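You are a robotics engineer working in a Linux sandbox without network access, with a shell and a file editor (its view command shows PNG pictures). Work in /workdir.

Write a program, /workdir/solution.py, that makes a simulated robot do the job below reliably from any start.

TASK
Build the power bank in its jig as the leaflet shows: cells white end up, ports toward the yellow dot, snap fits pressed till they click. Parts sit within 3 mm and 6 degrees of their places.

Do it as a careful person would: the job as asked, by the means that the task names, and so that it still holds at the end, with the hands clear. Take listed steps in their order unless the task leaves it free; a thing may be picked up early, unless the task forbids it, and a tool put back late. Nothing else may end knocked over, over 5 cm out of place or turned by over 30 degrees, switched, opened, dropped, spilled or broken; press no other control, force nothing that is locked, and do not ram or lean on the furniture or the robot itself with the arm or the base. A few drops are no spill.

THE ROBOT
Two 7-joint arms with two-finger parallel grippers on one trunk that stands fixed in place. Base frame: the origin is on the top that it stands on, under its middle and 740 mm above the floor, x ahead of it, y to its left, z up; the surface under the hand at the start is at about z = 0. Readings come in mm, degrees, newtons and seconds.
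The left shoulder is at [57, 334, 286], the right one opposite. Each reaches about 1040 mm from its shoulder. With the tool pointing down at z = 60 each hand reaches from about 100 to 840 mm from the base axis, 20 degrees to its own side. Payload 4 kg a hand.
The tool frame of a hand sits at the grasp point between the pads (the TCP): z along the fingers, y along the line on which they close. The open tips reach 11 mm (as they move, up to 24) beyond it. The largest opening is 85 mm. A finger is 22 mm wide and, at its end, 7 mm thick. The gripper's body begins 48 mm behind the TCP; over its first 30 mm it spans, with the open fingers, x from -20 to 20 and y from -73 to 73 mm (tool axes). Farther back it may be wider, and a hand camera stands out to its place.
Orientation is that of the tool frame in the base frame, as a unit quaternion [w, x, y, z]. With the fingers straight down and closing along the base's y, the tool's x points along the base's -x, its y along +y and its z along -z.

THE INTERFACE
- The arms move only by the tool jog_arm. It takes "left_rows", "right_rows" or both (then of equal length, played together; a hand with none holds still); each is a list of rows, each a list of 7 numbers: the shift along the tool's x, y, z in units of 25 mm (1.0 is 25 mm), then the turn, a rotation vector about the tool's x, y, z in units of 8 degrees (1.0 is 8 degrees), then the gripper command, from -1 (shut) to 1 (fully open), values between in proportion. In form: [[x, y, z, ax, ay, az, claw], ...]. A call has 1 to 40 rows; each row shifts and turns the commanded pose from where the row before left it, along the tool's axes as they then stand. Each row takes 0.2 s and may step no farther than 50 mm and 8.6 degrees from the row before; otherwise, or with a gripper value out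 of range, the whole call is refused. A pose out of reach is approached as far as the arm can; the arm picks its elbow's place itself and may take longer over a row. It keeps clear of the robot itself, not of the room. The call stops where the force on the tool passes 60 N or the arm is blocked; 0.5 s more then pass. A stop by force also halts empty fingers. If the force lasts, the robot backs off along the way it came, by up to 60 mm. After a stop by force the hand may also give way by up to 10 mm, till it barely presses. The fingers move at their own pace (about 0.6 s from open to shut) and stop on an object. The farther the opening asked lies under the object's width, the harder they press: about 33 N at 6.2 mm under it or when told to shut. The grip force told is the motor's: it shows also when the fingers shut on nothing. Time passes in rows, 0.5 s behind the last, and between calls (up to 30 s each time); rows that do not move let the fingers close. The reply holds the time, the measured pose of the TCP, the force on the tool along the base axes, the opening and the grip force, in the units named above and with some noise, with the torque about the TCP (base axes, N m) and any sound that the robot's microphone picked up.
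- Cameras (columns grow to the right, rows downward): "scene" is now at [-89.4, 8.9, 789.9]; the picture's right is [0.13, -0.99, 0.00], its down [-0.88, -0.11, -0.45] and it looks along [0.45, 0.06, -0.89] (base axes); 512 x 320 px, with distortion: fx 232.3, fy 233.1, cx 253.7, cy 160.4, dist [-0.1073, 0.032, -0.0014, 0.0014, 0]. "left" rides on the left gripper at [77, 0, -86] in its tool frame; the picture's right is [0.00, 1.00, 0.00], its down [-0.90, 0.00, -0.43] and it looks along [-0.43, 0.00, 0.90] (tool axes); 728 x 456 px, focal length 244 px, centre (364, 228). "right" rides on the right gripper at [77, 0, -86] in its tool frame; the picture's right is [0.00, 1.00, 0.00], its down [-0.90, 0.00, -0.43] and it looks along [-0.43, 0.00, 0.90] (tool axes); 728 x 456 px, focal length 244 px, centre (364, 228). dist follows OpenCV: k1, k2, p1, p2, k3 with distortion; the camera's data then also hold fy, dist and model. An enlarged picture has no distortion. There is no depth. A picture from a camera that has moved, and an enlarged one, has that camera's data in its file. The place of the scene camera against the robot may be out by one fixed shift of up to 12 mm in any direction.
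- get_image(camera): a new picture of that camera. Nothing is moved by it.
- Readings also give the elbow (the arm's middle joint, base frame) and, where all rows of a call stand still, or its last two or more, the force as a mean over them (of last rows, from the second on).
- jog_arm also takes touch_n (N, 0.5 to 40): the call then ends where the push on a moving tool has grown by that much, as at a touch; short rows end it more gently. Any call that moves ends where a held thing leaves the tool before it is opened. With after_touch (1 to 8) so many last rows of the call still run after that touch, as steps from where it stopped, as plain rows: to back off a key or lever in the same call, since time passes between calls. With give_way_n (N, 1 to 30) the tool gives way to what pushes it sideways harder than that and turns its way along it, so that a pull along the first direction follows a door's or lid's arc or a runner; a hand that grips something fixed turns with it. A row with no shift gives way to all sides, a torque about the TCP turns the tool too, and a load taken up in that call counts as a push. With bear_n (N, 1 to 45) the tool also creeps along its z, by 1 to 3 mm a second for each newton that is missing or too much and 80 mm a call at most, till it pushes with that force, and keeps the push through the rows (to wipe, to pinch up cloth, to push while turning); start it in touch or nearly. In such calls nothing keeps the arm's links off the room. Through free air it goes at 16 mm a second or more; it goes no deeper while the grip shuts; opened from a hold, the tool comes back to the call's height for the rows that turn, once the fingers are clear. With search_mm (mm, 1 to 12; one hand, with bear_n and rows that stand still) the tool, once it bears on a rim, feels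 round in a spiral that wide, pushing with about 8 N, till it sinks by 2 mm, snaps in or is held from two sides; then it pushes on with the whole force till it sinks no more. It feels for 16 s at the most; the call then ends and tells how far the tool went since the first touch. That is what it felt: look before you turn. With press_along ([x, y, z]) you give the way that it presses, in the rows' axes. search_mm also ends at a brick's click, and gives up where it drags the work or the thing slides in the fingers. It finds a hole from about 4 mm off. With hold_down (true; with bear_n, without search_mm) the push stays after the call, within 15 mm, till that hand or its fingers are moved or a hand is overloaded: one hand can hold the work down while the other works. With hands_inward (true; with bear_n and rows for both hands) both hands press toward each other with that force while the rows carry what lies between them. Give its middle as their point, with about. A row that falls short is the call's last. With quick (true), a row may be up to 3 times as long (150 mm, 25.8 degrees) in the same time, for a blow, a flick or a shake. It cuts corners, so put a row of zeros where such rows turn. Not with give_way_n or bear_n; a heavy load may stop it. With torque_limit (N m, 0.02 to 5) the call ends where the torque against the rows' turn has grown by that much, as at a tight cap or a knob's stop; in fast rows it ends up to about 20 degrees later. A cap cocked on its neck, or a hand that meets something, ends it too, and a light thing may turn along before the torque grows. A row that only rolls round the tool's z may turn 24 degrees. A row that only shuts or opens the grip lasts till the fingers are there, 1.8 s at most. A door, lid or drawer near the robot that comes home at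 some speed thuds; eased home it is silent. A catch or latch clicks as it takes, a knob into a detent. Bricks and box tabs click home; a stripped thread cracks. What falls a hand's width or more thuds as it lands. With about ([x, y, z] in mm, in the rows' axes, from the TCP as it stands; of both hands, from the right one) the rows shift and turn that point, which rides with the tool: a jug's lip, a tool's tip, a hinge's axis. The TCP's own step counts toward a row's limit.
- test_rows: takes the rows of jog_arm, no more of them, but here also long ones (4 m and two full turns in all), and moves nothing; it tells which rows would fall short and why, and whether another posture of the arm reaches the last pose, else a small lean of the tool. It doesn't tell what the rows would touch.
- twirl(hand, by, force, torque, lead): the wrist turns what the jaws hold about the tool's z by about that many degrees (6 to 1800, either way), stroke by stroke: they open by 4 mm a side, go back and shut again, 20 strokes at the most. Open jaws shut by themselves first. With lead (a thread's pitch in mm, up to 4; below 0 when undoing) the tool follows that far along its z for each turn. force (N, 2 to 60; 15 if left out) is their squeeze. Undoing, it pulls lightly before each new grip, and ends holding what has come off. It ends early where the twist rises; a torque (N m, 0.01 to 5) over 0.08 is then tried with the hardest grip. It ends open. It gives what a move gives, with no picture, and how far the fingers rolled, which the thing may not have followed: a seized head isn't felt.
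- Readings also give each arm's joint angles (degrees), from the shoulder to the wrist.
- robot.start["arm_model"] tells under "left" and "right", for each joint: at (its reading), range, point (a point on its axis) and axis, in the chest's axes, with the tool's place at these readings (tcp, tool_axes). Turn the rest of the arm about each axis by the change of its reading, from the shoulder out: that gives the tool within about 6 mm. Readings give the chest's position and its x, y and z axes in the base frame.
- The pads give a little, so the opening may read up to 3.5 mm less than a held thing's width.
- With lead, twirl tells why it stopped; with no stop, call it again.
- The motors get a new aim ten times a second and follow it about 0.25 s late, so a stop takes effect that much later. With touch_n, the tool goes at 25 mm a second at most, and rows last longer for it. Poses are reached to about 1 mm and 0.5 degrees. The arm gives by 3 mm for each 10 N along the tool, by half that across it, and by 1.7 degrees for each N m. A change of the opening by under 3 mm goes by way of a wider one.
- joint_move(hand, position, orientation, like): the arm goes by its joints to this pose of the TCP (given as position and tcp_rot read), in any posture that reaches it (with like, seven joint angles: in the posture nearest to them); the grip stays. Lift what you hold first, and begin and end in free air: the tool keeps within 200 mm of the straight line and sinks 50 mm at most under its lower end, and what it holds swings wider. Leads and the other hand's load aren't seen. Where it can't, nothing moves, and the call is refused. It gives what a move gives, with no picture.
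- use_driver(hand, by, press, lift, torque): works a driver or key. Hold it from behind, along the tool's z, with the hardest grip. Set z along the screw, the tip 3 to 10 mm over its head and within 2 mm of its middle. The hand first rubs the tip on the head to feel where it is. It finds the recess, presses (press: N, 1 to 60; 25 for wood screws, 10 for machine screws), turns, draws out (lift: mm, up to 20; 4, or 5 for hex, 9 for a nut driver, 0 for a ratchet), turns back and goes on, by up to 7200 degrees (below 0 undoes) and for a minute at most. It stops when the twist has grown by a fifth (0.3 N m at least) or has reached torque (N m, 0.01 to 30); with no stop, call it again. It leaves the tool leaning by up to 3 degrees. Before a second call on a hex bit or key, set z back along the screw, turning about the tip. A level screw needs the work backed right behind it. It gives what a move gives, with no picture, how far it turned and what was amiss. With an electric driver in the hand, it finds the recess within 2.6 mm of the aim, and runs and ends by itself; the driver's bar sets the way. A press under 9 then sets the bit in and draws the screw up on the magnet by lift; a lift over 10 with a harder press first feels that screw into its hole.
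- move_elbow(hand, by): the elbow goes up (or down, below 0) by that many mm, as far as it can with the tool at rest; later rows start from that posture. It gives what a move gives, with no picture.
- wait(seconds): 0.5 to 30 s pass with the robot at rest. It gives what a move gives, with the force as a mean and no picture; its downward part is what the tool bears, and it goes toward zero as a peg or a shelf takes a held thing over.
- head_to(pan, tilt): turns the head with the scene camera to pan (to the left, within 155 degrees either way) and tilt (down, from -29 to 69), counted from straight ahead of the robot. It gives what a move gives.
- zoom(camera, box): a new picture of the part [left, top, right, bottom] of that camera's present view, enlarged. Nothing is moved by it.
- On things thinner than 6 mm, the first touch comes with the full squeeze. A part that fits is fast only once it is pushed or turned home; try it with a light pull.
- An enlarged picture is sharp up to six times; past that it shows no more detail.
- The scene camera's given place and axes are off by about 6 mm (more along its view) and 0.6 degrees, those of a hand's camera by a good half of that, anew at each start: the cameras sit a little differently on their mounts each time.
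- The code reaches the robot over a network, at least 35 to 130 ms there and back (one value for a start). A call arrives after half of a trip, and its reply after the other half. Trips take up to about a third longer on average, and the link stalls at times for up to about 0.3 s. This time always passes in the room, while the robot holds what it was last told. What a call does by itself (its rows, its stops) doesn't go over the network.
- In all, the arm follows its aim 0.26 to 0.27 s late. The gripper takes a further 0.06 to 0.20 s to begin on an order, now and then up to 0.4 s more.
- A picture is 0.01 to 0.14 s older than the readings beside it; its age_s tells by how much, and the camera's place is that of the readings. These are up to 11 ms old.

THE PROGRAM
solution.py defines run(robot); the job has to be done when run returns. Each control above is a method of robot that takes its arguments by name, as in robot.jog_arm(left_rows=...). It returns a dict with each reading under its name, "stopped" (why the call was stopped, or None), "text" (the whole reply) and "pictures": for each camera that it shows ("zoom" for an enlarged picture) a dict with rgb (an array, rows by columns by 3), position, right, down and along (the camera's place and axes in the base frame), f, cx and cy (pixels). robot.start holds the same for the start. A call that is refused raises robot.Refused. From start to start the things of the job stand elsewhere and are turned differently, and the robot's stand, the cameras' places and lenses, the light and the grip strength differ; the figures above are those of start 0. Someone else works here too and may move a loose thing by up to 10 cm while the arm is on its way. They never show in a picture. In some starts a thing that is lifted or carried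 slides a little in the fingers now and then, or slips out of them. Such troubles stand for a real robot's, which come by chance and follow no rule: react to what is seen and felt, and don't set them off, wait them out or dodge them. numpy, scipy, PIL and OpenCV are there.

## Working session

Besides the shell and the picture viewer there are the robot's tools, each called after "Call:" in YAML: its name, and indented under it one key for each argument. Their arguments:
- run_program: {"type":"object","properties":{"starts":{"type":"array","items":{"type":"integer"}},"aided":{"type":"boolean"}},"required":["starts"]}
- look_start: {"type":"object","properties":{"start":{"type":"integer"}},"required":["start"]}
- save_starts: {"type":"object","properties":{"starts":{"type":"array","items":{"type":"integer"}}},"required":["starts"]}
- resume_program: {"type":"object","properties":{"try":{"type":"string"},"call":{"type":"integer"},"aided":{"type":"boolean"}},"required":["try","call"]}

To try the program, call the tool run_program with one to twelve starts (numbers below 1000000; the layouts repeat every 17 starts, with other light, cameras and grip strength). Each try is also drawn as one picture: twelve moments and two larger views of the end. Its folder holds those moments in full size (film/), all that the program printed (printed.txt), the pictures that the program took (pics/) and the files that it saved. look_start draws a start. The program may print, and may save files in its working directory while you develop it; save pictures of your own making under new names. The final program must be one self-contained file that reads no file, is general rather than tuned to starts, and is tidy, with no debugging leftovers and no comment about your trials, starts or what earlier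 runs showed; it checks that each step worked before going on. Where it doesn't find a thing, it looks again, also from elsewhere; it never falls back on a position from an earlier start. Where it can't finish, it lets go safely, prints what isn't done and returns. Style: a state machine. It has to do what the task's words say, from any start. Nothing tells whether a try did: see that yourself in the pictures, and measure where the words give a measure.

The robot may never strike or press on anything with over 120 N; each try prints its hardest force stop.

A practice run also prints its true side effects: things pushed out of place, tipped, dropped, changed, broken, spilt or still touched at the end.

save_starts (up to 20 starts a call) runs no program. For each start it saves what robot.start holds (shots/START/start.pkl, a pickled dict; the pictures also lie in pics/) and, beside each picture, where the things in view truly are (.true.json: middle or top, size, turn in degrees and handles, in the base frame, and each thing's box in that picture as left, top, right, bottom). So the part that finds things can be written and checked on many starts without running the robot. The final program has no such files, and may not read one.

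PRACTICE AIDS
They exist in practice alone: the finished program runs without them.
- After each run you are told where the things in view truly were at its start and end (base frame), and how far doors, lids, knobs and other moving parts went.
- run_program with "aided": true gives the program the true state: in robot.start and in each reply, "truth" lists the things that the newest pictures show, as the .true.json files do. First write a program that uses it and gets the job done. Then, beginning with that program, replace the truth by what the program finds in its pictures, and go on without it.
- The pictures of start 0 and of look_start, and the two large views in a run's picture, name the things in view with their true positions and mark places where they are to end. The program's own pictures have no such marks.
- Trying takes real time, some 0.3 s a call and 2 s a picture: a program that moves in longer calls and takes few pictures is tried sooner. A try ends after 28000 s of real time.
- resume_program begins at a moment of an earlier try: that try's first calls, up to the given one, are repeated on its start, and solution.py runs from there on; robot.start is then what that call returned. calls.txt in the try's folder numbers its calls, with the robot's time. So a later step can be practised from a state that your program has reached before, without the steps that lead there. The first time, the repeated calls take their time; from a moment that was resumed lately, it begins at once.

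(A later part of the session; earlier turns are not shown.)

```bash
cd /workdir; kill -- -3510; cat src/a_head.py src/b_view.py src/c_models.py
```

```text
"""Builds the power bank in its jig, step by step as the leaflet shows.

Lengths are in mm, angles in degrees, forces in N.  A pose is a 4 x 4 matrix.
"""
import re
from dataclasses import dataclass, replace
from enum import Enum
from functools import cached_property
from heapq import heappop, heappush
from itertools import count, islice, product
from operator import attrgetter, itemgetter

import cv2
import numpy as np
from scipy import ndimage
from scipy.optimize import least_squares
from scipy.spatial import cKDTree
from scipy.spatial.transform import Rotation


# ------------------------------------------------------------------ geometry

def pose(position=(0, 0, 0), axes=None):
    T = np.eye(4)
    T[:3, 3] = position
    if axes is not None:
        T[:3, :3] = axes
    return T


def shift(x=0.0, y=0.0, z=0.0):
    return pose((x, y, z))


def turn(axis, degrees):
    return twist([0, 0, 0, *(degrees * (axis == name) for name in "xyz")])


def twist(step):
    """The pose of a shift and a rotation vector in degrees."""
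    return pose(step[:3], cv2.Rodrigues(np.radians(np.asarray(step[3:], float)))[0])


def inv(T):
    return pose(-T[:3, :3].T @ T[:3, 3], T[:3, :3].T)


def apply(T, points):
    return np.asarray(points, float) @ T[:3, :3].T + T[:3, 3]


def rotvec(T):
    return Rotation.from_matrix(T[:3, :3]).as_rotvec(degrees=True)


def gap(A, B):
    """Distance and angle between two poses."""
    D = inv(A) @ B
    return np.linalg.norm(D[:3, 3]), np.linalg.norm(rotvec(D))


def blend(A, B, t):
    D = inv(A) @ B
    return A @ twist(t * np.r_[D[:3, 3], rotvec(D)])


def spread(T, steps, frame):
    """T moved by each of many twists, given in frame."""
    steps = np.asarray(steps, float)
    moves = np.tile(np.eye(4), (len(steps), 1, 1))
    moves[:, :3, 3] = steps[:, :3]
    moves[:, :3, :3] = Rotation.from_rotvec(steps[:, 3:], degrees=True).as_matrix()
    return frame @ moves @ (inv(frame) @ T)


def around(span, step):
    """Values from -span to span, zero first."""
    return sorted(np.arange(-span, span + step / 2, step), key=abs)


def heading(vector):
    return np.degrees(np.arctan2(vector[1], vector[0]))


def wrap(degrees):
    return (degrees + 180) % 360 - 180


def flat(x, y, z, yaw):
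    return shift(x, y, z) @ turn("z", yaw)


def tool_down(x, y, z, yaw):
    """The tool pointing down, its camera looking toward the heading yaw."""
    return flat(x, y, z, yaw) @ turn("y", 180)


def tool_yaw(T):
    return heading(T[:3, 1]) - 90


# ------------------------------------------------------------------ pictures

CAMERA_MOUNT = shift(77, 0, -86) @ turn("y", -25.5) @ turn("z", 90)
CAMERA_F, CAMERA_SIZE = 244.1, (728, 456)

# Log colours against the mat's.  Each has a range of brightness, a range of hue
# (red - green, blue - green) from pale to deep, and a spread of hue.
COLOURS = {
    "mat": ((-0.4, 0.25), (0.0, 0.0), (0.01, 0.0), 0.03),
    "shadow": ((-1.2, -0.4), (0.0, -0.01), (0.02, 0.0), 0.03),
    "white": ((0.2, 1.0), (0.10, 0.06), (0.12, 0.08), 0.035),
    "steel": ((-0.5, 0.2), (0.09, 0.04), (0.11, 0.08), 0.03),
    "black": ((-3.0, -0.55), (0.06, 0.07), (0.12, 0.13), 0.04),
    "slate": ((-0.7, -0.1), (0.02, 0.18), (0.02, 0.21), 0.03),
    "purple": ((-1.4, 0.3), (0.11, 0.27), (0.42, 0.95), 0.04),
    "red": ((-1.5, 0.1), (0.62, 0.03), (1.25, 0.05), 0.06),
    "teal": ((-2.2, 0.0), (-0.17, 0.04), (-1.50, 0.12), 0.045),
    "green": ((-1.5, -0.2), (-0.16, -0.09), (-0.90, -0.32), 0.045),
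    "yellow": ((-0.7, 0.5), (0.15, -0.33), (0.21, -0.85), 0.04),
    "orange": ((-1.1, 0.1), (0.59, -0.42), (0.76, -0.95), 0.045),
    "wood": ((-2.2, 0.2), (0.27, -0.18), (0.48, -0.28), 0.05),
}


class View:
    """A picture of a hand's camera, with the pose of the tool when it was taken."""

    def __init__(self, picture, tcp, opening, mount_error, mat_hue=None):
        axes = np.stack([picture["right"], picture["down"], picture["along"]], 1)
        self.tool = pose(tcp, Rotation.from_matrix(axes @ CAMERA_MOUNT[:3, :3].T).as_matrix())
        self.f = picture["f"]
        self.centre = np.array([picture["cx"], picture["cy"]])
        self.rgb = picture["rgb"].astype(np.float32)
        self.size = np.array(self.rgb.shape[1::-1])
        self.mat_hue = mat_hue
        self.hand = hand_prisms(opening)
        self._blurred = {}
        self.remount(mount_error)

    def remount(self, mount_error):
        self.camera = self.tool @ CAMERA_MOUNT @ twist(mount_error)
        self.eye = self.camera[:3, 3]

    def project(self, points):
        local = (points - self.eye) @ self.camera[:3, :3]
        return local[..., :2] / np.maximum(local[..., 2:], 1.0) * self.f + self.centre

    def pixel_size(self, points):
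        return (points - self.eye) @ self.camera[:3, 2] / self.f

    def scale_at(self, point):
        return max(float(self.pixel_size(point)), 0.05)

    def on_level(self, pixels, z):
        """Where the rays through pixels meet the level z."""
        xy = (np.asarray(pixels, float) - self.centre) / self.f
        rays = xy @ self.camera[:3, :2].T + self.camera[:3, 2]
        return self.eye + rays * ((z - self.eye[2]) / np.minimum(rays[..., 2:], -1e-3))

    def inside(self, pixels, margin=1):
        return np.all((pixels > margin) & (pixels < self.size - margin), -1)

    def tone(self, blur):
        """The smoothed picture on a scale that evens out bright and dark edges."""
        if blur not in self._blurred:
            self._blurred[blur] = np.sqrt(cv2.GaussianBlur(self.rgb, (0, 0), blur) + 4)
        return self._blurred[blur]

    def outlines(self, solids, T):
        """The outlines in the picture of convex solids at pose T."""
        pixels = [np.clip(self.project(apply(T, solid.corners)), -2e4, 2e4) for solid in solids]
        return [cv2.convexHull(p.astype(np.float32))[:, 0] for p in pixels]

    def covered(self, solids, T, grow=0.0):
        """The pixels that solids at pose T cover, grown by so many pixels."""
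        mask = paint(np.zeros(self.size[::-1], np.uint8), self.outlines(solids, T))
        return cv2.dilate(mask, np.ones((2 * int(grow) + 1,) * 2)) > 0

    @cached_property
    def hand_mask(self):
        return self.covered(self.hand, self.tool, self.f / 50)

    @cached_property
    def labels(self):
        """For each pixel the nearest of COLOURS."""
        log = np.log(cv2.GaussianBlur(self.rgb, (0, 0), 0.7) + 8)
        light = log.mean(2)
        hue = log[..., [0, 2]] - log[..., 1:2]
        if self.mat_hue is None:
            self.mat_hue = np.median(hue[:self.size[1] // 2].reshape(-1, 2), 0)
        centre = self.mat_hue
        for reach in (0.09, 0.06, 0.05):
            mat = (np.linalg.norm(hue - centre, axis=2) < reach) & (light > 3.8)
            if mat.mean() < 0.03:
                break
            centre = np.median(hue[mat], 0)
        self.mat_hue = centre
        level = np.median(light[mat]) if mat.any() else np.median(light)
        mat &= abs(light - level) < 0.45
        small = [cv2.GaussianBlur(cv2.resize(a.astype(np.float32), None, fx=1 / 8, fy=1 / 8,
                                             interpolation=cv2.INTER_AREA), (0, 0), 6)
                 for a in (mat * (light - level), mat)]
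        local = cv2.resize(small[0] / (small[1] + 0.02), tuple(self.size))
        self.light, self.hue = light - level - local, (hue - centre).astype(np.float32)
        return np.argmin([self._misfit(*colour) for colour in COLOURS.values()], 0).astype(np.uint8)

    def ground_hue(self):
        """The mat's hue as this picture shows it."""
        self.mask("mat")
        return self.mat_hue

    def _misfit(self, brightness, pale, deep, spread):
        a, b = self.hue[..., 0] - pale[0], self.hue[..., 1] - pale[1]
        da, db = deep[0] - pale[0], deep[1] - pale[1]
        t = np.clip((a * da + b * db) / (da * da + db * db), 0, 1)
        off_hue = ((a - t * da) ** 2 + (b - t * db) ** 2) / spread ** 2
        return off_hue + ((self.light - np.clip(self.light, *brightness)) / 0.13) ** 2

    def mask(self, *colours):
        return np.isin(list(COLOURS), colours)[self.labels]

    def shows(self, points, colours):
        """Which points are in view, and which of these have one of the colours."""
        pixels = self.project(points)
        u, v = np.moveaxis(np.clip(pixels, 0, self.size - 1).astype(int), -1, 0)
        seen = self.inside(pixels) & ~self.hand_mask[v, u]
        return seen, seen & self.mask(*colours)[v, u]


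def paint(image, polygons):
    for polygon in polygons:
        cv2.fillConvexPoly(image, np.round((polygon - 0.5) * 8).astype(np.int32), 1, shift=3)
    return image


def sample(image, pixels):
    """Values of an image at an (n, m, 2) array of pixel places."""
    pixels = (pixels - 0.5).astype(np.float32)
    return cv2.remap(image, pixels[..., 0], pixels[..., 1], cv2.INTER_LINEAR,
                     borderMode=cv2.BORDER_REPLICATE)


# ------------------------------------------------------------------ shapes

class Prism:
    """An upright prism with rounded corners; a hole is only its rims."""

    def __init__(self, length, width, z0, z1, x=0.0, y=0.0, r=0.0, hole=False, rims=(0, 1)):
        self.z, self.hole, self.rims = (z0, z1), hole, rims
        self.middle, self.half = np.array([x, y]), np.array([length, width]) / 2
        points, normals = [], []
        core = self.half - r
        signs = np.array([(1, 1), (-1, 1), (-1, -1), (1, -1)])
        spacing = 2.5 if length > 40 else 1.2
        for k in range(4):
            for angle in (np.arange(r * 1.3 // 1) + 0.5) / max(r * 1.3 // 1, 1) if r > 1.6 else ():
                normal = np.array([np.cos((k + angle) * np.pi / 2), np.sin((k + angle) * np.pi / 2)])
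                points.append(signs[k] * core + r * normal)
                normals.append(normal)
            a, b = signs[k] * core, signs[(k + 1) % 4] * core
            normal = (signs[k] + signs[(k + 1) % 4]) / 2
            count = int(np.linalg.norm(b - a) / spacing)
            for t in (np.arange(count) + 0.5) / max(count, 1):
                points.append(a + t * (b - a) + r * normal)
                normals.append(normal)
        self.outline = np.reshape(points, (-1, 2)) + self.middle
        self.normals = np.reshape(normals, (-1, 2))
        angles = np.arange(16) * np.pi / 8 if r > 1.6 else np.arange(4) * np.pi / 2
        sides = np.c_[np.cos(angles), np.sin(angles)]
        self.core, self.r = signs * core + self.middle, r
        self.planes = np.r_[np.c_[sides, 0 * angles], [[0, 0, 1], [0, 0, -1]]]
        self.offsets = np.r_[(sides @ self.core.T).max(1) + r, z1, -z0]
        ring = (self.core[:, None] + r * sides).reshape(-1, 2)
        ring = cv2.convexHull(ring.astype(np.float32))[:, 0] if r > 1.6 else signs * self.half + self.middle
        self.corners = np.array([(*p, z) for z in self.z for p in ring])

    def surface(self):
        """Points on its sides and its top, a few mm apart."""
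        ring = np.r_[self.outline[::2], self.corners[:, :2]]
        heights = np.linspace(*self.z, int((self.z[1] - self.z[0]) / 12) + 2)
        across = [np.linspace(-h, h, int(h / 4) + 3)[1:-1] for h in self.half - 0.3 * self.r]
        inner = list(product(*across)) + self.middle
        return np.array([(*p, z) for z in heights for p in ring] + [(*p, self.z[1]) for p in inner])

    def edges(self, eye):
        """Points and directions of the edges that face the eye."""
        facing = ((eye[:2] - self.outline) * self.normals).sum(1) > 0
        along = np.c_[-self.normals[:, 1], self.normals[:, 0], np.zeros(len(facing))]
        points, directions = [np.zeros((0, 3))], [np.zeros((0, 3))]
        for rim in self.rims:
            seen = (eye[2] > self.z[1] if rim else eye[2] < self.z[0]) | (facing & (not self.hole))
            points.append(np.c_[self.outline, np.full(len(seen), self.z[rim])][seen])
            directions.append(along[seen])
        heights = np.arange(self.z[0] + 1.5, self.z[1] - 1, 1.5)
        if not self.hole and len(heights):
            for corner in self._tangent_corners(eye):
                points.append(np.c_[np.tile(corner, (len(heights), 1)), heights])
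                directions.append(np.tile([0.0, 0, 1], (len(heights), 1)))
        return np.concatenate(points), np.concatenate(directions)

    def _tangent_corners(self, eye):
        away = self.core - eye[:2]
        distance = np.linalg.norm(away, axis=1)
        if np.all(abs(eye[:2] - self.middle) < self.half + 1):
            return []
        base = heading(self.middle - eye[:2])
        found = []
        for side in (1, -1):
            angles = side * wrap(heading(away.T) - base) + np.degrees(np.arcsin(np.minimum(self.r / distance, 1)))
            k = angles.argmax()
            normal = np.radians(base + side * (angles[k] + 90))
            found.append(self.core[k] + self.r * np.array([np.cos(normal), np.sin(normal)]))
        return found

    def hides(self, points, eye, margin):
        """Which points lie behind the prism, grown by margin, as seen from the eye."""
        start = points @ self.planes.T - self.offsets - margin
        slope = (eye - points) @ self.planes.T
        t = -start / np.where(abs(slope) < 1e-9, 1e-9, slope)
        enter = np.where(slope < -1e-9, t, 0).max(1)
        leave = np.where(slope < -1e-9, 1, t).min(1)
        return np.maximum(enter, 0) < leave


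def disc(diameter, z0, z1, x=0.0, y=0.0, **options):
    return Prism(diameter, diameter, z0, z1, x, y, diameter / 2, **options)


class Easel:
    """A sheet that leans back from its foot at x = 0."""
    hole, width, height, lean, depth = False, 420.0, 265.0, 0.52, 195.0

    def __init__(self):
        section = [(0, 0), (self.lean * self.height, self.height), (self.depth, self.height), (self.depth, 0)]
        self.corners = np.array([(x, y, z) for x, z in section for y in (-self.width / 2, self.width / 2)])

    def surface(self):
        heights, half = np.linspace(0, self.height, 34), self.width / 2
        return np.array([(self.lean * z, y, z) for z in heights for y in np.linspace(-half, half, 36)]
                        + [(x, y, z) for z in heights[::2] for y in (-half, half)
                           for x in np.arange(self.lean * z, self.depth, 14)])


UPRIGHT, OVERTURNED, ON_END = np.eye(4), turn("x", 180), turn("y", 90)
ON_SIDES = (turn("x", 90), turn("x", -90))


@dataclass(eq=False)
class Kind:
    """A kind of thing.  Its origin is the middle of its underside, x points to the ports."""
    name: str
    colours: tuple
    prisms: list
    symmetry: int = 180        # the turn after which it looks the same; 0 if it is round
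    glossy: bool = False       # whether it may mirror the mat or the light
    spots: tuple = ()          # (x, y, z, colours): what tells it from a like thing
    tumbled: tuple = ()        # the ways it can lie other than upright
    grip: tuple = ()           # x, height of the finger tips and width where it is held
    press: tuple = ()          # places along x, height and opening of the finger tips that press it, force
    snaps: bool = False
    seat: float = 0.0          # height of its underside over the jig's plate when built in
    entry: float = 0.0         # how far over its seat it first meets what it goes on
    places: tuple = (0.0,)     # where along the jig it belongs

    def __post_init__(self):
        self.solids = [p for p in self.prisms if not p.hole]
        self.corners = np.concatenate([p.corners for p in self.solids])
        self.surface = np.concatenate([p.surface() for p in self.solids])
        self.size = np.ptp(self.corners, axis=0)
        self.middle = np.array([0, 0, self.size[2] / 2])
        self.long = self.size[0] > 40


PITCH = 20.4
POCKETS = tuple(PITCH * (k - 2.5) for k in range(6))
PORTS, SWITCH, LAMP = (42.0, 20.0), -8.0, -40.0
PLATE_TOP = 12.0
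GROUND, PALE = ("mat", "shadow"), ("white", "steel")
DARK = ("black", "steel", "mat", "shadow", "green", "slate")

JIG = Kind("jig", ("slate", "steel", "white"), [
    Prism(182, 68, 0, PLATE_TOP, r=3),
    disc(10, PLATE_TOP, PLATE_TOP, 60, 27, hole=True),
    *[disc(6, PLATE_TOP, 12.6, x, y, hole=True) for x in (-84, 84) for y in (-26, 26)],
    *[Prism(10, 40, PLATE_TOP, 17, x, r=1) for x in (-70.5, 70.5)],
    *[Prism(20, 5.5, PLATE_TOP, 16, x, y, r=1) for x in (-55.5, 55.5) for y in (-17.2, 17.2)],
], symmetry=360, spots=((60, 27, PLATE_TOP, ("yellow",)),))

LEAFLET = Kind("leaflet", PALE, [Easel()], symmetry=360)
PILLAR = Kind("pillar of the robot", PALE, [disc(110, 0, 330)], symmetry=0)
PILLARS = ((57, 334), (57, -334), (-15, 0))
CELL_RACK = Kind("cell rack", ("wood", "orange"), [Prism(200, 36, 0, 22, r=3)])
STOPPER_STAND = Kind("stopper stand", ("wood", "orange"), [Prism(76, 28, 0, 10, r=3)])
BOARD_REST = Kind("board rest", ("slate",), [Prism(106, 28, 0, 3), *[Prism(8, 28, 3, 12, x) for x in (-49, 49)]])

BOTTOM_CAP = Kind("bottom cap", PALE, [
    Prism(130.2, 28.1, 0, 7, r=3), Prism(125.2, 22.9, 7, 10, r=1),
    *[disc(5, 10, 14, x, rims=(0,)) for x in (-41, 41)],
], spots=tuple((x, 0, 10, ("white",)) for x in (-20, -8, 8, 20)), tumbled=(OVERTURNED,),
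    grip=(0, 1.5, 28), press=((0,), 10, 0, 24), snaps=True, entry=5)

BLACK_HOLDER = Kind("black cell holder", ("black",), [
    Prism(125, 22.9, 0, 25, r=2), *[disc(19.9, 25, 25, x, hole=True, rims=(1,)) for x in POCKETS],
], tumbled=(OVERTURNED, *ON_SIDES), grip=(0, 9, 22.9), press=((0,), 25, 8, 18), snaps=True, seat=10.2, entry=4)

CELL = Kind("cell", ("purple",), [
    disc(18.3, 0, 65), disc(13.2, 65, 65, hole=True, rims=(1,)), disc(7.4, 65, 66, rims=(1,)),
], symmetry=0, spots=tuple((x, y, 65, ("white",)) for x, y in ((5.2, 0), (-5.2, 0), (0, 5.2), (0, -5.2))),
    tumbled=(OVERTURNED, ON_END), grip=(0, 42, 18.3), seat=15, entry=20, places=POCKETS)

RED_HOLDER = Kind("red cell holder", ("red",), [
    Prism(124.5, 23, 0, 14, r=1), *[disc(3.3, 14, 18.5, x, rims=(0,)) for x in (-56, 56)],
    *[disc(20, 0, 0, x, hole=True, rims=(0,)) for x in POCKETS],
], tumbled=(OVERTURNED, *ON_SIDES), grip=(0, 2, 23), press=((0,), 14, 0, 20), seat=71.1, entry=10)

BOARD = Kind("charge board", ("green", "teal"), [
    Prism(121.9, 20.9, 0, 1.6), *[Prism(14.3, 7, 1.6, 13, x) for x in PORTS],
    Prism(8, 8, 1.6, 5.6, SWITCH), Prism(8, 8, 1.6, 5.6, -21, r=1), disc(8, 1.6, 5.6, LAMP),
    *[disc(4.3, 0, 1.6, x, hole=True) for x in (-56, 56)],
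], symmetry=360, glossy=True, spots=((LAMP, 0, 5, ("yellow",)),), tumbled=(turn("x", 132), turn("x", -132)),
    grip=(31, 4, 7), press=((20,), 13, 0, 12), snaps=True, seat=85.2, entry=4.5)

REFLECTOR = Kind("torch reflector", PALE + ("black",), [
    disc(14.8, 0, 11), disc(11.5, 11, 11, hole=True, rims=(1,)), disc(8.4, 0, 0, hole=True, rims=(0,)),
], symmetry=0, glossy=True, spots=tuple((x, y, 11, PALE) for x, y in ((6, 0), (-6, 0), (0, 6), (0, -6))),
    tumbled=(OVERTURNED, ON_END), grip=(0, 3, 14.8), press=((0,), 11, 0, 10), snaps=True, seat=86.8, entry=4, places=(LAMP,))

SLEEVE = Kind("sleeve", ("teal",), [
    Prism(129.6, 27.7, 0, 92, r=3), Prism(126.4, 24, 0, 92, r=1, hole=True),
], tumbled=(ON_SIDES[0], ON_END), grip=(0, 64, 28), press=((0,), 92, 19, 20), snaps=True, seat=7.2, entry=91)

TOP_CAP = Kind("top cap", PALE, [
    Prism(129.6, 27.9, 3, 10, r=3.5), Prism(125, 23, 0, 3, r=1),
    *[Prism(12.5, 4.6, 0, 10, x, hole=True) for x in PORTS],
    disc(12.4, 10, 10, SWITCH, hole=True, rims=(1,)), disc(16.4, 10, 10, LAMP, hole=True, rims=(1,)),
], symmetry=360, spots=((20, 0, 10, DARK), (42, 0, 10, DARK), (LAMP, 0, 10, DARK),
                        (-21, 0, 10, ("white",)), (42, 6, 10, ("white",))), tumbled=(OVERTURNED,),
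    grip=(0, 4, 27.9), press=((6, -50, 50), 10, 0, 24), snaps=True, seat=96.1, entry=3)

LENS = Kind("torch lens", ("yellow",), [disc(15.9, 0, 9)], symmetry=0, tumbled=(ON_END,),
            grip=(0, 4.8, 15.9), press=((0,), 9, 0, 12), snaps=True, seat=101.9, entry=4.2, places=(LAMP,))

BUTTON = Kind("button", ("orange",), [disc(11.9, 0, 9)], symmetry=0, tumbled=(ON_END,),
              grip=(0, 4.8, 11.9), press=((0,), 9, 0, 12), snaps=True, seat=101.9, entry=4.2, places=(SWITCH,))

STOPPER = Kind("dust stopper", ("black",), [Prism(15.8, 9.1, 6, 14, r=1), Prism(12, 4.2, 0, 6, r=0.5)],
               tumbled=(OVERTURNED, ON_SIDES[0], ON_END),
               grip=(0, 7, 9.1), press=((0,), 14, 0, 20), seat=100.1, entry=6, places=PORTS)

LEAFLET_STEPS = (BOTTOM_CAP, BLACK_HOLDER, CELL, RED_HOLDER, BOARD, REFLECTOR, SLEEVE, TOP_CAP,
                 LENS, BUTTON, STOPPER)
LATE_PARTS = LEAFLET_STEPS[3:]
POWER_BANK = Kind("power bank", (), [Prism(130, 28, 0, 106), Prism(100, 16, 106, 114)])
FIXTURES = (CELL_RACK, STOPPER_STAND, BOARD_REST)

# Things that may hide others come first; those that look alike go together.
SEARCH_ORDER = ((CELL_RACK,), (CELL,), (SLEEVE,), (BOARD,), (RED_HOLDER,), (BLACK_HOLDER,), (TOP_CAP, BOTTOM_CAP),
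                (STOPPER_STAND,), (BOARD_REST,), (LENS,), (BUTTON,), (REFLECTOR, STOPPER))


@dataclass(eq=False)
class Thing:
    kind: Kind
    pose: np.ndarray
    score: float = 1.0         # how well the pictures bear it out
    examined: bool = False     # whether its pose was measured from close by

    @property
    def middle(self):
        return apply(self.pose, self.kind.middle)

    @property
    def corners(self):
        return apply(self.pose, self.kind.corners)

    @property
    def surface(self):
        return apply(self.pose, self.kind.surface)

    @property
    def level(self):
        return max(self.corners[:, 2].min(), 0.0)

    @property
    def top(self):
        return self.corners[:, 2].max()

    @property
    def upright(self):
        return self.pose[2, 2] > 0.9

    def distance_to(self, other):
        """The gap between two things as seen from above; a mm or two where one lies over the other."""
        return float(cKDTree(other.surface[:, :2]).query(self.surface[:, :2])[0].min())

    def overlaps(self, other):
        """Whether two sightings are so near that they must be of one thing."""
        reach = 12 if self.upright and other.upright else 0.4 * self.kind.size.max() + 6
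        offset = apply(inv(self.pose), other.middle) - self.kind.middle
        if self.kind.long:
            return abs(offset[0]) < 0.7 * self.kind.size[0] and np.linalg.norm(offset[1:]) < 20
        return np.linalg.norm(offset[:2] if self.upright else offset) < reach


def finger_reach(opening):
    """How far the finger tips stand out past the TCP."""
    return float(np.interp(opening, [0, 9, 17, 25, 35, 42, 64, 85],
                           [23.8, 24.4, 24.4, 24.0, 23.3, 22.1, 17.9, 10.8]))


def hand_boxes(opening):
    """The hand in its tool frame, as rows of x0, x1, y0, y1, z0, z1."""
    tip, y = finger_reach(opening), opening / 2
    finger = [(-11, 11, y, y + 7, tip - 38, tip), (-11, 11, y, y + 14, tip - 42, tip - 6.5),
              (-16, 16, y, y + 20, tip - 46, tip - 35), (-18, 18, y, y + 33, -60, tip - 40),
              (-20, 20, min(y, 12), min(y + 45, 73), -60, tip - 58)]
    body = [(-20, 20, -73, 73, -100, -48), (-40, 40, -42, 42, -220, -98), (-57, -20, -16, 16, -125, -83),
            (60, 101, -15, 15, -130, -82), (30, 82, -48, 48, -180, -134), (-52, 52, -52, 52, -360, -220)]
    return np.array(finger + [(a, b, -d, -c, e, f) for a, b, c, d, e, f in finger] + body, float)


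def hand_prisms(opening):
    """What of the hand its own camera sees."""
    return [Prism(b - a, d - c, e, f, (a + b) / 2, (c + d) / 2)
            for a, b, c, d, e, f in hand_boxes(opening)[:11]]
```

```bash
cd /workdir; cat src/f_bench.py src/g_arm.py dev/p.py dev/log.py dev/build.sh dev/ed.py dev/data.py dev/dv.py
```

```text
# ------------------------------------------------------------------ what is known of the bench

def distance_to_boxes(points, boxes):
    """How near points come to boxes, given as rows of x0, x1, y0, y1, z0, z1; 40 mm at most."""
    points = points[np.all((points > boxes[:, ::2].min(0) - 40) & (points < boxes[:, 1::2].max(0) + 40), 1)]
    outside = np.maximum(np.maximum(boxes[:, ::2] - points[:, None], points[:, None] - boxes[:, 1::2]), 0)
    return float(np.sqrt((outside ** 2).sum(2).min(initial=40.0 ** 2)))


def box_corners(boxes):
    return np.array([corner for box in boxes for corner in product(box[:2], box[2:4], box[4:])])


def bounding_box(points):
    return np.c_[points.min(0), points.max(0)].reshape(1, 6)


class Bench:
    """The jig, the parts built into it, the loose things around it and the walls."""
    GRID, RANGE = 10.0, 570.0

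    def __init__(self, jig, views):
        self.jig = jig
        self.plate = jig.pose @ shift(z=PLATE_TOP)
        self.fixed = [jig, find_leaflet(views, jig.pose), *[Thing(PILLAR, shift(x, y)) for x, y in PILLARS]]
        self.finished = Thing(POWER_BANK, self.plate)
        self.built, self.loose = [], []
        self._map_floor(views)
        for view in views:
            self.update(view)

    def _map_floor(self, views):
        """Finds how far the mat goes.  Its edge counts as a wall, except on the robot's side."""
        self.origin = np.array([-100.0, self.plate[1, 3] - 900])
        places = np.moveaxis(np.mgrid[:110, :180], 0, -1) * self.GRID + self.origin
        points = np.dstack([places, np.zeros(places.shape[:2])])
        floor = np.zeros(places.shape[:2], bool)
        for view in views:
            pixels = view.project(points)
            u, v = np.moveaxis(np.clip(pixels, 0, view.size - 1).astype(int), -1, 0)
            floor |= view.inside(pixels) & (view.mask(*GROUND) | claims(self.fixed[:2], view))[v, u]
        floor = ndimage.binary_opening(floor, np.ones((3, 3)))
        floor = ndimage.binary_closing(floor, np.ones((3, 3)), iterations=4)
        regions, _ = ndimage.label(ndimage.binary_fill_holes(floor))
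        floor = regions == regions[self._cell(self.plate[:3, 3])]
        self.inner_floor = ndimage.binary_erosion(floor, iterations=2)
        edge = places[ndimage.binary_dilation(floor) & ~floor & (places[..., 0] > 150)]
        self.walls = np.array([(x, y, z) for x, y in edge for z in range(0, 500, 25)]).reshape(-1, 3)

    def _cell(self, place):
        return tuple(np.clip(np.round((place[:2] - self.origin) / self.GRID), 0, (109, 179)).astype(int))

    def holds(self, place):
        """Whether a part of the kit may be at a place."""
        near = np.linalg.norm(place[:2] - self.plate[:2, 3]) < self.RANGE
        return near and place[0] > 0 and self.inner_floor[self._cell(place)]

    def update(self, view, groups=SEARCH_ORDER, level=0.0):
        """Forgets what a view shows to be gone and adds what is new in it."""
        for thing in list(self.loose):
            bare = bare_share(thing, view) or 0.0
            if bare > 0.8:
                self.loose.remove(thing)
            elif bare > 0.35:
                thing.score = min(thing.score, 0.7)
        sure = [thing for thing in self.loose if thing.score > 0.72]
        for new in find_things(view, self.fixed + self.built + sure, self.holds, groups, level):
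            group = next(kinds for kinds in SEARCH_ORDER if new.kind in kinds)
            twins = [thing for thing in self.loose if thing.kind in group and thing.overlaps(new)]
            if all(new.score > thing.score for thing in twins):
                self.loose = [thing for thing in self.loose if thing not in twins] + [new]
        for kind in LEAFLET_STEPS + FIXTURES:
            missing = len(kind.places) - sum(thing.kind is kind for thing in self.built)
            surplus = [thing for thing in self.parts(kind)[missing:] if thing.score < 0.7]
            self.loose = [thing for thing in self.loose if thing not in surplus]

    def parts(self, kind):
        """The loose things of a kind, the surest first."""
        return sorted((thing for thing in self.loose if thing.kind is kind), key=attrgetter("score"), reverse=True)

    def others(self, thing=None):
        return [other for other in self.fixed + self.built + self.loose if other is not thing]

    def seats(self, kind, place, held):
        """The poses that a part may have in its place.  A round one is turned so that the fingers close across."""
        yaws = range(0, 360, kind.symmetry) if kind.symmetry else np.array([0, 180]) - tool_yaw(inv(held))
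        return [self.plate @ flat(place, 0, kind.seat, yaw) for yaw in yaws]

    def loose_parts(self, T, boxes, but=None):
        """The loose parts that reach into boxes at pose T."""
        return [thing for thing in self.loose if thing.kind in LEAFLET_STEPS and thing is not but
                and distance_to_boxes(apply(inv(T), thing.surface), boxes) < 1.5]

    def in_the_way(self, kind, place):
        """The loose parts that would keep a part, or the hand with it, from its place."""
        x, tips, width = kind.grip
        tool = self.plate @ tool_down(place + x, 0, kind.seat + tips + finger_reach(width), 0)
        return (self.loose_parts(self.plate, np.array([[-70, 70, -18, 18, -12, 130]]))
                + self.loose_parts(tool, hand_boxes(width + 10)[:11]))

    def lying_on(self, thing):
        """The loose parts that would be thrown off if a thing were lifted."""
        inside = bounding_box(thing.kind.corners) + (4, -4, 4, -4, 0, 10)
        return [other for other in self.loose_parts(thing.pose, inside, thing)
                if other.middle[2] > thing.middle[2] - 1 and other.kind.long]

    def obstacles(self, but=None, things=None):
        """Points on the walls and on all things, or on these, but one."""
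        return np.concatenate([self.walls] + [thing.surface for thing in things or self.others() if thing is not but])


# ------------------------------------------------------------------ the arms

class Trouble(Exception):
    """A step did not go as planned."""


class Arm:
    """One arm.  aim is the pose it has been told to hold, now the pose it reads."""

    INNER_REACH, OUTER_REACH, WRIST_LENGTH = 262.0, 722.0, 309.0
    TWIST_RANGE = (12.0, 325.0)

    def __init__(self, robot, side, readings, sounds):
        self.robot, self.side, self.readings, self.sounds = robot, side, readings, sounds
        self.sign = 1 if side == "left" else -1
        self.shoulder = np.array(readings["chest position"]) + (57, 334 * self.sign, 0)
        self.aim = self.now
        self.opening = min(85.0, self.width)
        self.mount_error = np.zeros(6)
        self.mat_hue = None

    def reading(self, name):
        return np.array(self.readings[f"{self.side}_{name}"], float)

    @property
    def now(self):
        w, x, y, z = self.reading("tcp_rot")
        return pose(self.reading("position"), Rotation.from_quat([x, y, z, w]).as_matrix())

    @property
    def width(self):
        return float(self.reading("gripper_width"))

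    def call(self, control, **arguments):
        try:
            reply = getattr(self.robot, control)(**arguments)
        except self.robot.Refused as refusal:
            raise Trouble(f"{control} was refused: {refusal}") from None
        if "left_position" in reply:
            self.readings.update(reply)
        self.sounds += re.findall("snap|pop", str(reply.get("heard")))
        return reply

    # Where the arm can go

    def twist_of(self, T):
        """How far the wrist is wound up at a pose, from one end of its last joint."""
        yaw = self.sign * (tool_yaw(T) - heading(T[:2, 3] - self.shoulder[:2]))
        return (yaw + 10) % 360 - 10

    def present_twist(self):
        guess = 165 - self.reading("joint angles")[6]
        return guess + wrap(self.twist_of(self.aim) - guess)

    def stretch(self, T):
        return np.linalg.norm(apply(T, [0, 0, -self.WRIST_LENGTH]) - self.shoulder)

    def reaches(self, T):
        return (self.INNER_REACH <= self.stretch(T) <= self.OUTER_REACH
                and self.TWIST_RANGE[0] <= self.twist_of(T) <= self.TWIST_RANGE[1])

    def strain(self, T):
        return 0.1 * (abs(self.stretch(T) - 490) + abs(self.twist_of(T) - 160))

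    def course(self, start, goal, bulge=0.0):
        """Poses from start to goal on a line that bulges toward the robot, turning as the wrist allows."""
        ends = (start, goal)
        twists = (self.present_twist(), self.twist_of(goal))
        leans = [inv(tool_down(*T[:3, 3], tool_yaw(T))) @ T for T in ends]
        count = int(max((gap(start, goal)[0] + 2 * bulge) / 30, abs(twists[1] - twists[0]) / 7, gap(*leans)[1] / 7)) + 1
        poses = []
        for t in np.arange(1, count) / count:
            p = start[:3, 3] + t * (goal[:3, 3] - start[:3, 3])
            p[0] -= bulge * np.sin(np.pi * t) ** 0.7
            out = p[:2] - self.shoulder[:2]
            least = min(self.INNER_REACH + 20, *(np.linalg.norm(T[:2, 3] - self.shoulder[:2]) for T in ends))
            p[:2] = self.shoulder[:2] + out * max(1, least / np.linalg.norm(out))
            yaw = heading(out) + self.sign * (twists[0] + t * (twists[1] - twists[0]))
            poses.append(tool_down(*p, yaw) @ blend(*leans, t))
        return poses + [goal]

    def rows(self, poses, stride=45.0, swing=8.3):
        rows, last = [], self.aim
        for goal in poses:
            distance, angle = gap(last, goal)
            count = int(max(distance / stride, angle / swing)) + 1
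            for T in [blend(last, goal, (k + 1) / count) for k in range(count)]:
                step = inv(last) @ T
                rows.append([*(step[:3, 3] / 25).tolist(), *(rotvec(step) / 8).tolist(), self.claw])
                last = T
        return rows

    def can_follow(self, poses):
        """Asks the robot whether it reaches all of these poses in turn."""
        kept = poses[:-1][::len(poses) // 30 + 1] + poses[-1:]
        rows = self.rows(kept, stride=400, swing=60)
        return "every row is in reach" in self.call("test_rows", **{f"{self.side}_rows": rows[:40]})["text"]

    # Moving

    @property
    def claw(self):
        return float(np.clip(self.opening / 42.5 - 1, -1, 1))

    def jog(self, rows, **options):
        return self.call("jog_arm", **{f"{self.side}_rows": rows}, **options)

    def follow(self, poses, stride=45.0):
        """Goes through poses in free air."""
        rows = self.rows(poses, stride)
        for k in range(0, len(rows), 40):
            stopped = self.jog(rows[k:k + 40])["stopped"]
            if stopped:
                self.lose_aim()
                raise Trouble(stopped)
        self.aim = poses[-1]
        distance, angle = gap(self.aim, self.now)
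        if distance > 10 or angle > 3.5:
            self.lose_aim()
            raise Trouble(f"the {self.side} arm fell short by {distance:.0f} mm and {angle:.0f} degrees")

    def lose_aim(self):
        self.aim = self.now

    def settle(self, T, tolerance=0.9):
        """Goes straight to a pose close by.  If the tool ends off it, it is told the pose outright."""
        if max(gap(self.aim, T)) > 0.05:
            self.follow([T], 25)
        distance, angle = gap(T, self.now)
        if distance > tolerance or angle > 0.6 * tolerance:
            x, y, z, w = Rotation.from_matrix(T[:3, :3]).as_quat()
            stopped = self.call("joint_move", hand=self.side, position=T[:3, 3].tolist(), orientation=[w, x, y, z],
                                like=self.reading("joint angles").tolist())["stopped"]
            if stopped:
                self.lose_aim()
                raise Trouble(stopped)

    def rise(self, height, stride=12.0):
        self.follow([shift(z=height) @ self.aim], stride)

    def feel(self, goal, force, stride=4.0):
        """Goes straight toward goal till the push has grown by force.  Tells whether it has."""
        start = self.aim
        stopped = self.jog(self.rows([goal], max(stride, gap(start, goal)[0] / 38)), touch_n=force)["stopped"]
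        if not stopped:
            self.aim = goal
        elif "as much as was asked" in stopped:
            way = goal[:3, 3] - start[:3, 3]
            self.aim = blend(start, goal, (self.now[:3, 3] - start[:3, 3]) @ way / (way @ way))
        else:
            self.lose_aim()
            raise Trouble(stopped)
        return bool(stopped)

    def bear(self, force, seconds=1.4, **options):
        """Pushes along the tool with a force, giving way sideways unless told otherwise."""
        self.jog([[0] * 6 + [self.claw]] * min(int(seconds / 0.2), 40), bear_n=force, **options or {"give_way_n": 1})
        self.lose_aim()

    def set_fingers(self, opening):
        self.opening = opening
        self.jog([[0] * 6 + [self.claw]] * 2)

    def rest(self, seconds=0.5):
        self.call("wait", seconds=seconds)

    # Looking

    def look(self, points=None, margin=10.0, box=None):
        """An enlarged picture that holds these points with a margin, or else that box."""
        self.rest()
        if box is None:
            local = apply(inv(self.now @ CAMERA_MOUNT @ twist(self.mount_error)), points)
            depth = np.maximum(local[:, 2:], 30)
            pixels = local[:, :2] / depth * CAMERA_F + np.divide(CAMERA_SIZE, 2)
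            pad = margin / depth * CAMERA_F
            low, high = (pixels - pad).min(0), (pixels + pad).max(0)
            half = np.clip(max((high - low) / CAMERA_SIZE), 1 / 6, 1) * np.divide(CAMERA_SIZE, 2)
            middle = np.clip((low + high) / 2, half, CAMERA_SIZE - half)
            box = [*(middle - half), *(middle + half)]
        picture = self.call("zoom", camera=self.side, box=[float(v) for v in box])["pictures"]["zoom"]
        return self.view_of(picture)

    def view_of(self, picture):
        return View(picture, self.reading("position"), self.width, self.mount_error, self.mat_hue)


from data import *
class FakeRobot: pass
K={k.name:k for k in LEAFLET_STEPS+FIXTURES}
for l in [int(a) for a in sys.argv[1:]] or sorted(RUNS):
    D,TR=load(l);J=jig_of(l);V=[d['v'] for d in D if d['tag']=='survey']
    Bench.update=lambda *a:None
    B=Bench(Thing(JIG,J),V);B.loose=[Thing(K[n],T,s,True) for n,T,s in pickle.load(open(f'/workdir/dev/found{l}.pkl','rb'))]
    R=pickle.load(open(f'/workdir/shots/{l}/start.pkl','rb'));A=[Arm(None,s,R,[]) for s in('left','right')];P=Planner(B,A);out=[];t=time.time()
    for th in B.loose:
        if th.kind is BOARD and l in (13,15,16): th.pose=shift(z=10)@th.pose
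    for th in list(P.hemmed_in()):
        g=next(P.grasps([th]));B.loose.remove(th);T=next(P.resting_places(g,inv(g.tool)@th.pose),None);out.append('EARLY %s %s lean %.0f cost %.0f -> %s'%(th.kind.name,th.middle.round(),np.degrees(np.arcsin(g.tool[2,0])),g.cost,T[:2,3].round()));B.loose.append(Thing(th.kind,T,1,True))
    for kind in LEAFLET_STEPS:
        for place in kind.places:
            w=B.in_the_way(kind,place)
            if w: out.append('%s blocked by %s'%(kind.name,[x.kind.name for x in w]))
            g=next(P.grasps(B.parts(kind),place),None)
            if g is None: out.append('NONE %s %s'%(kind.name,[(x.middle.round(),[o.kind.name for o in P.crowding(x)]) for x in B.parts(kind)]));continue
            if B.lying_on(g.thing): out.append('%s under %s'%(kind.name,[x.kind.name for x in B.lying_on(g.thing)]))
            if g.detours or g.cost>110: 
                out.append('%s %s %s det %d lean %.0f cost %.0f'%(kind.name,g.thing.middle.round(),g.arm.side,g.detours,np.degrees(np.arcsin(g.tool[2,0])),g.cost))
            B.loose.remove(g.thing);held=inv(g.tool)@g.thing.pose
            if g.detours:
                t1=time.time();T=next(P.resting_places(g,held),None);out[-1]+=' -> %s %.1fs'%(None if T is None else T[:2,3].round(),time.time()-t1)
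            B.built.append(Thing(kind,B.plate@shift(place,0,kind.seat)))
    print('== %d %.1fs'%(l,time.time()-t),*out,sep='\n   ')


# ---- development only
import pickle, time as _time, zlib, traceback
np.set_printoptions(precision=2, suppress=True, linewidth=200)
LOG = open('log.txt', 'w'); VIEWS = []; CUR = {}
def L(*a): print(*a, file=LOG, flush=True)
_print = print
def print(*a, **k):
    _print(*a, **k)
    if 'file' not in k: _print('   PRINT', *a, file=LOG, flush=True)
def _wrap(owner, name, after):
    old = owner[name] if isinstance(owner, dict) else getattr(owner, name)
    def new(*a, **k):
        t = _time.time(); r = old(*a, **k); after(r, _time.time() - t, *a, **k); return r
    if isinstance(owner, dict): owner[name] = new
    else: setattr(owner, name, new)
def _th(t): return '%s %s yaw %.1f tilt %.1f lvl %.1f s %.2f' % (t.kind.name, t.middle.round(1), heading(t.pose[:3, 0]), np.degrees(np.arccos(np.clip(t.pose[2, 2], -1, 1))), t.level, t.score)
def _call(r, dt, arm, control, **k):
    CUR['n'] = CUR.get('n', 0) + 1
    if r.get('truth'): CUR['truth'] = r['truth']
    if control == 'test_rows':
        if 'every row is in reach' not in r['text']: L('     #%d test_rows' % CUR['n'], arm.side, r['text'][:230].replace('\n', ' '))
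        return
    opts = {a: b for a, b in k.items() if a in ('touch_n', 'bear_n', 'give_way_n', 'search_mm')}
    if control in ('jog_arm', 'joint_move') or r.get('heard'):
        rows = k.get(arm.side + '_rows', [])
        L('     #%d %.1f %s %s n=%d' % (CUR['n'], r.get('time', 0), arm.side[0], control[:5], len(rows)), opts or '', arm.now[:3, 3], 'w %.1f' % arm.width, 'F', arm.reading('force'), ('HEARD ' + str(r['heard'])) if r.get('heard') else '', (r['stopped'] or '')[:200])
_wrap(Arm, 'call', _call)
def _view(r, dt, arm, picture):
    r.n = len(VIEWS)
    VIEWS.append(dict(side=arm.side, pic={**picture, 'rgb': cv2.imencode('.png', picture['rgb'])[1]}, tcp=arm.reading('position'), w=arm.width, err=arm.mount_error, hue=arm.mat_hue, state=CUR.get('state'), call=CUR.get('n'), truth=CUR.get('truth')))
    L('     view', r.n)
_wrap(Arm, 'view_of', _view)
CASES = []
def _dump(things): return [(t.kind.name, t.pose, t.score, t.examined) for t in things]
def _measure(r, dt, thing, views, others):
    CASES.append(('measure', [v.n for v in views], _dump([thing]), _dump(others), _dump([r]))); L('   measure case', len(CASES) - 1, _th(thing), '->', _th(r), '%.1fs' % dt)
_wrap(globals(), 'measure', _measure)
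def _held(r, dt, kind, held, view):
    CASES.append(('held', [view.n], kind.name, held, r.pose)); D = inv(shift(z=16)) @ r.pose @ inv(held) @ shift(z=16)
    L('   held case', len(CASES) - 1, kind.name, 'moved', D[:3, 3], rotvec(D), 'support %.2f n %d %.1fs' % (r.support, r.count, dt))
_wrap(globals(), 'measure_held', _held)
_wrap(globals(), 'calibrate', lambda r, dt, *a: L('   calibrate', r[0][:3, 3], heading(r[0][:3, 0]), list(r[1].values()), r[2:], '%.1fs' % dt))
def _update(r, dt, bench, view, *a):
    new = [t for t in bench.loose if t not in CUR.get('loose', [])]; gone = [t for t in CUR.get('loose', []) if t not in bench.loose]
    CUR['loose'] = list(bench.loose); CASES.append(('update', [view.n], _dump(bench.others())))
    L('   update %.1fs' % dt, a[1:] or '', ''.join('\n      + ' + _th(t) for t in new), ''.join('\n      - ' + _th(t) for t in gone))
_wrap(Bench, 'update', _update)
def _state(name):
    old = getattr(Builder, name)
    def new(self):
        CUR['state'] = name
        if self.bench: CUR['loose'] = list(self.bench.loose)
        L('%s %s t=%.0f real=%.0f cpu=%.0f' % (name.upper(), '%s@%.0f' % (self.kind.name, self.place) if self.steps else '', self.arms[0].readings['time'], _time.time() - CUR['t0'], _time.process_time()))
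        r = old(self); g = self.grasp
        if name in ('choose', 'examine') and g and r in (State.EXAMINE, State.GRASP):
            L('   grasp', g.arm.side, _th(g.thing), 'tool', g.tool[:3, 3], 'yaw %.0f lean %.0f open %.0f w %.1f detours %d cost %.0f' % (tool_yaw(g.tool), np.degrees(np.arcsin(g.tool[2, 0])), g.opening, g.width, g.detours, g.cost))
        if name == 'carry': L('   goal', self.goal[:3, 3], 'tool z %.2f' % (self.goal @ inv(self.held))[2, 3])
        if name == 'press': L('   press home z %.2f' % (PLATE_TOP + self.kind.seat + self.kind.press[1] + finger_reach(self.kind.press[2])), self.sounds)
        return r
    setattr(Builder, name, new)
for _s in State:
    if _s is not State.DONE: _state(_s.value)
def run(robot):
    CUR['t0'] = _time.time(); CUR['truth'] = robot.start.get('truth')
    try: Builder(robot).run()
    except Exception: L(traceback.format_exc()); raise
    finally: pickle.dump((VIEWS, CASES), open('data.pkl', 'wb'))
#!/bin/bash
cd /workdir; cat src/[a-y]_*.py "$@" > solution.py; python3 -m py_compile solution.py
def sub(f,a,b,n=1):
    f='/workdir/src/'+f if '/' not in f else f
    s=open(f).read();assert s.count(a)>=1,(f,a);assert n is None or s.count(a)==n,(f,a,s.count(a));open(f,'w').write(s.replace(a,b))
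from dv import *
import time
RUNS={int(f.split('start')[1].split('/')[0])%17:f for f in sorted(glob.glob('/workdir/runs/01[234]_start*/data.pkl'))}
NAMES={'purple cell':CELL,'red cell holder':RED_HOLDER,'white bottom cap':BOTTOM_CAP,'black cell holder':BLACK_HOLDER,'charge board':BOARD,'torch reflector':REFLECTOR,'teal sleeve':SLEEVE,'white top cap':TOP_CAP,'orange button':BUTTON,'yellow torch lens':LENS,'dust stopper':STOPPER}
def load(l,err=None):
    D,T=pickle.load(open(RUNS[l],'rb'))
    if err is None and os.path.exists(f'/workdir/dev/cal{l}.pkl'): err=pickle.load(open(f'/workdir/dev/cal{l}.pkl','rb'))[1]
    hue={}
    for d in D:
        d['v']=v=View(d['pic'],d['tcp'],d['w'],np.zeros(6) if err is None else err[d['side']],hue.get(d['side']))
        if d['tag']=='start': v.labels;hue[d['side']]=v.mat_hue
    return D,T
def jig_of(l): return pickle.load(open(f'/workdir/dev/cal{l}.pkl','rb'))[0]
def closeups(kind):
    out=[]
    for l,t,pic,tcp,w,side,hue in pickle.load(open('/workdir/dev/close_%s.pkl'%kind.name.replace(' ','_'),'rb')):
        err=pickle.load(open(f'/workdir/dev/cal{l}.pkl','rb'))[1][side]
        x,y,_=t['centre']
        out.append((l,t,View(pic,tcp,w,err,hue),flat(x,y,t['foot_top_z'][0],t['yaw']+180)))
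    return out
import sys,glob,pickle,os
sys.path.insert(0,'/workdir/dev')
exec(compile(''.join(open(f).read() for f in sorted(glob.glob('/workdir/src/[a-y]_*.py'))),'/workdir/all.py','exec'))
open('/workdir/all.py','w').write(''.join(open(f).read() for f in sorted(glob.glob('/workdir/src/[a-y]_*.py'))))
np.set_printoptions(precision=2,suppress=True,linewidth=170)
PAL=np.array([(110,150,110),(70,100,70),(255,255,255),(170,170,170),(0,0,0),(70,90,200),(160,0,220),(230,0,0),(0,200,200),(0,100,0),(255,255,0),(255,140,0),(140,90,40)],np.uint8)
def grid(ims,c,fn='/tmp/m.png',sc=1):
    ims=[np.ascontiguousarray(i) for i in ims]
    h=max(i.shape[0] for i in ims);w=max(i.shape[1] for i in ims)
    ims=[cv2.copyMakeBorder(i,0,h-i.shape[0],0,w-i.shape[1],0) for i in ims]
    while len(ims)%c: ims.append(ims[0]*0)
    o=np.vstack([np.hstack(ims[i:i+c]) for i in range(0,len(ims),c)])[...,::-1]
    cv2.imwrite(fn,cv2.resize(o,None,fx=sc,fy=sc,interpolation=cv2.INTER_AREA) if sc!=1 else o)

def draw(im,kind,T,v,col=(255,0,0),cover=()):
    P,D=visible_edges(kind,T,v,cover)
    for u,w in v.project(apply(T,P)): cv2.circle(im,(int((u-.5)*8),int((w-.5)*8)),6,col,-1,cv2.LINE_AA,3)
    return im
def img(v,g=.75): return ((v.rgb/255)**g*255).astype(np.uint8).copy()
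```

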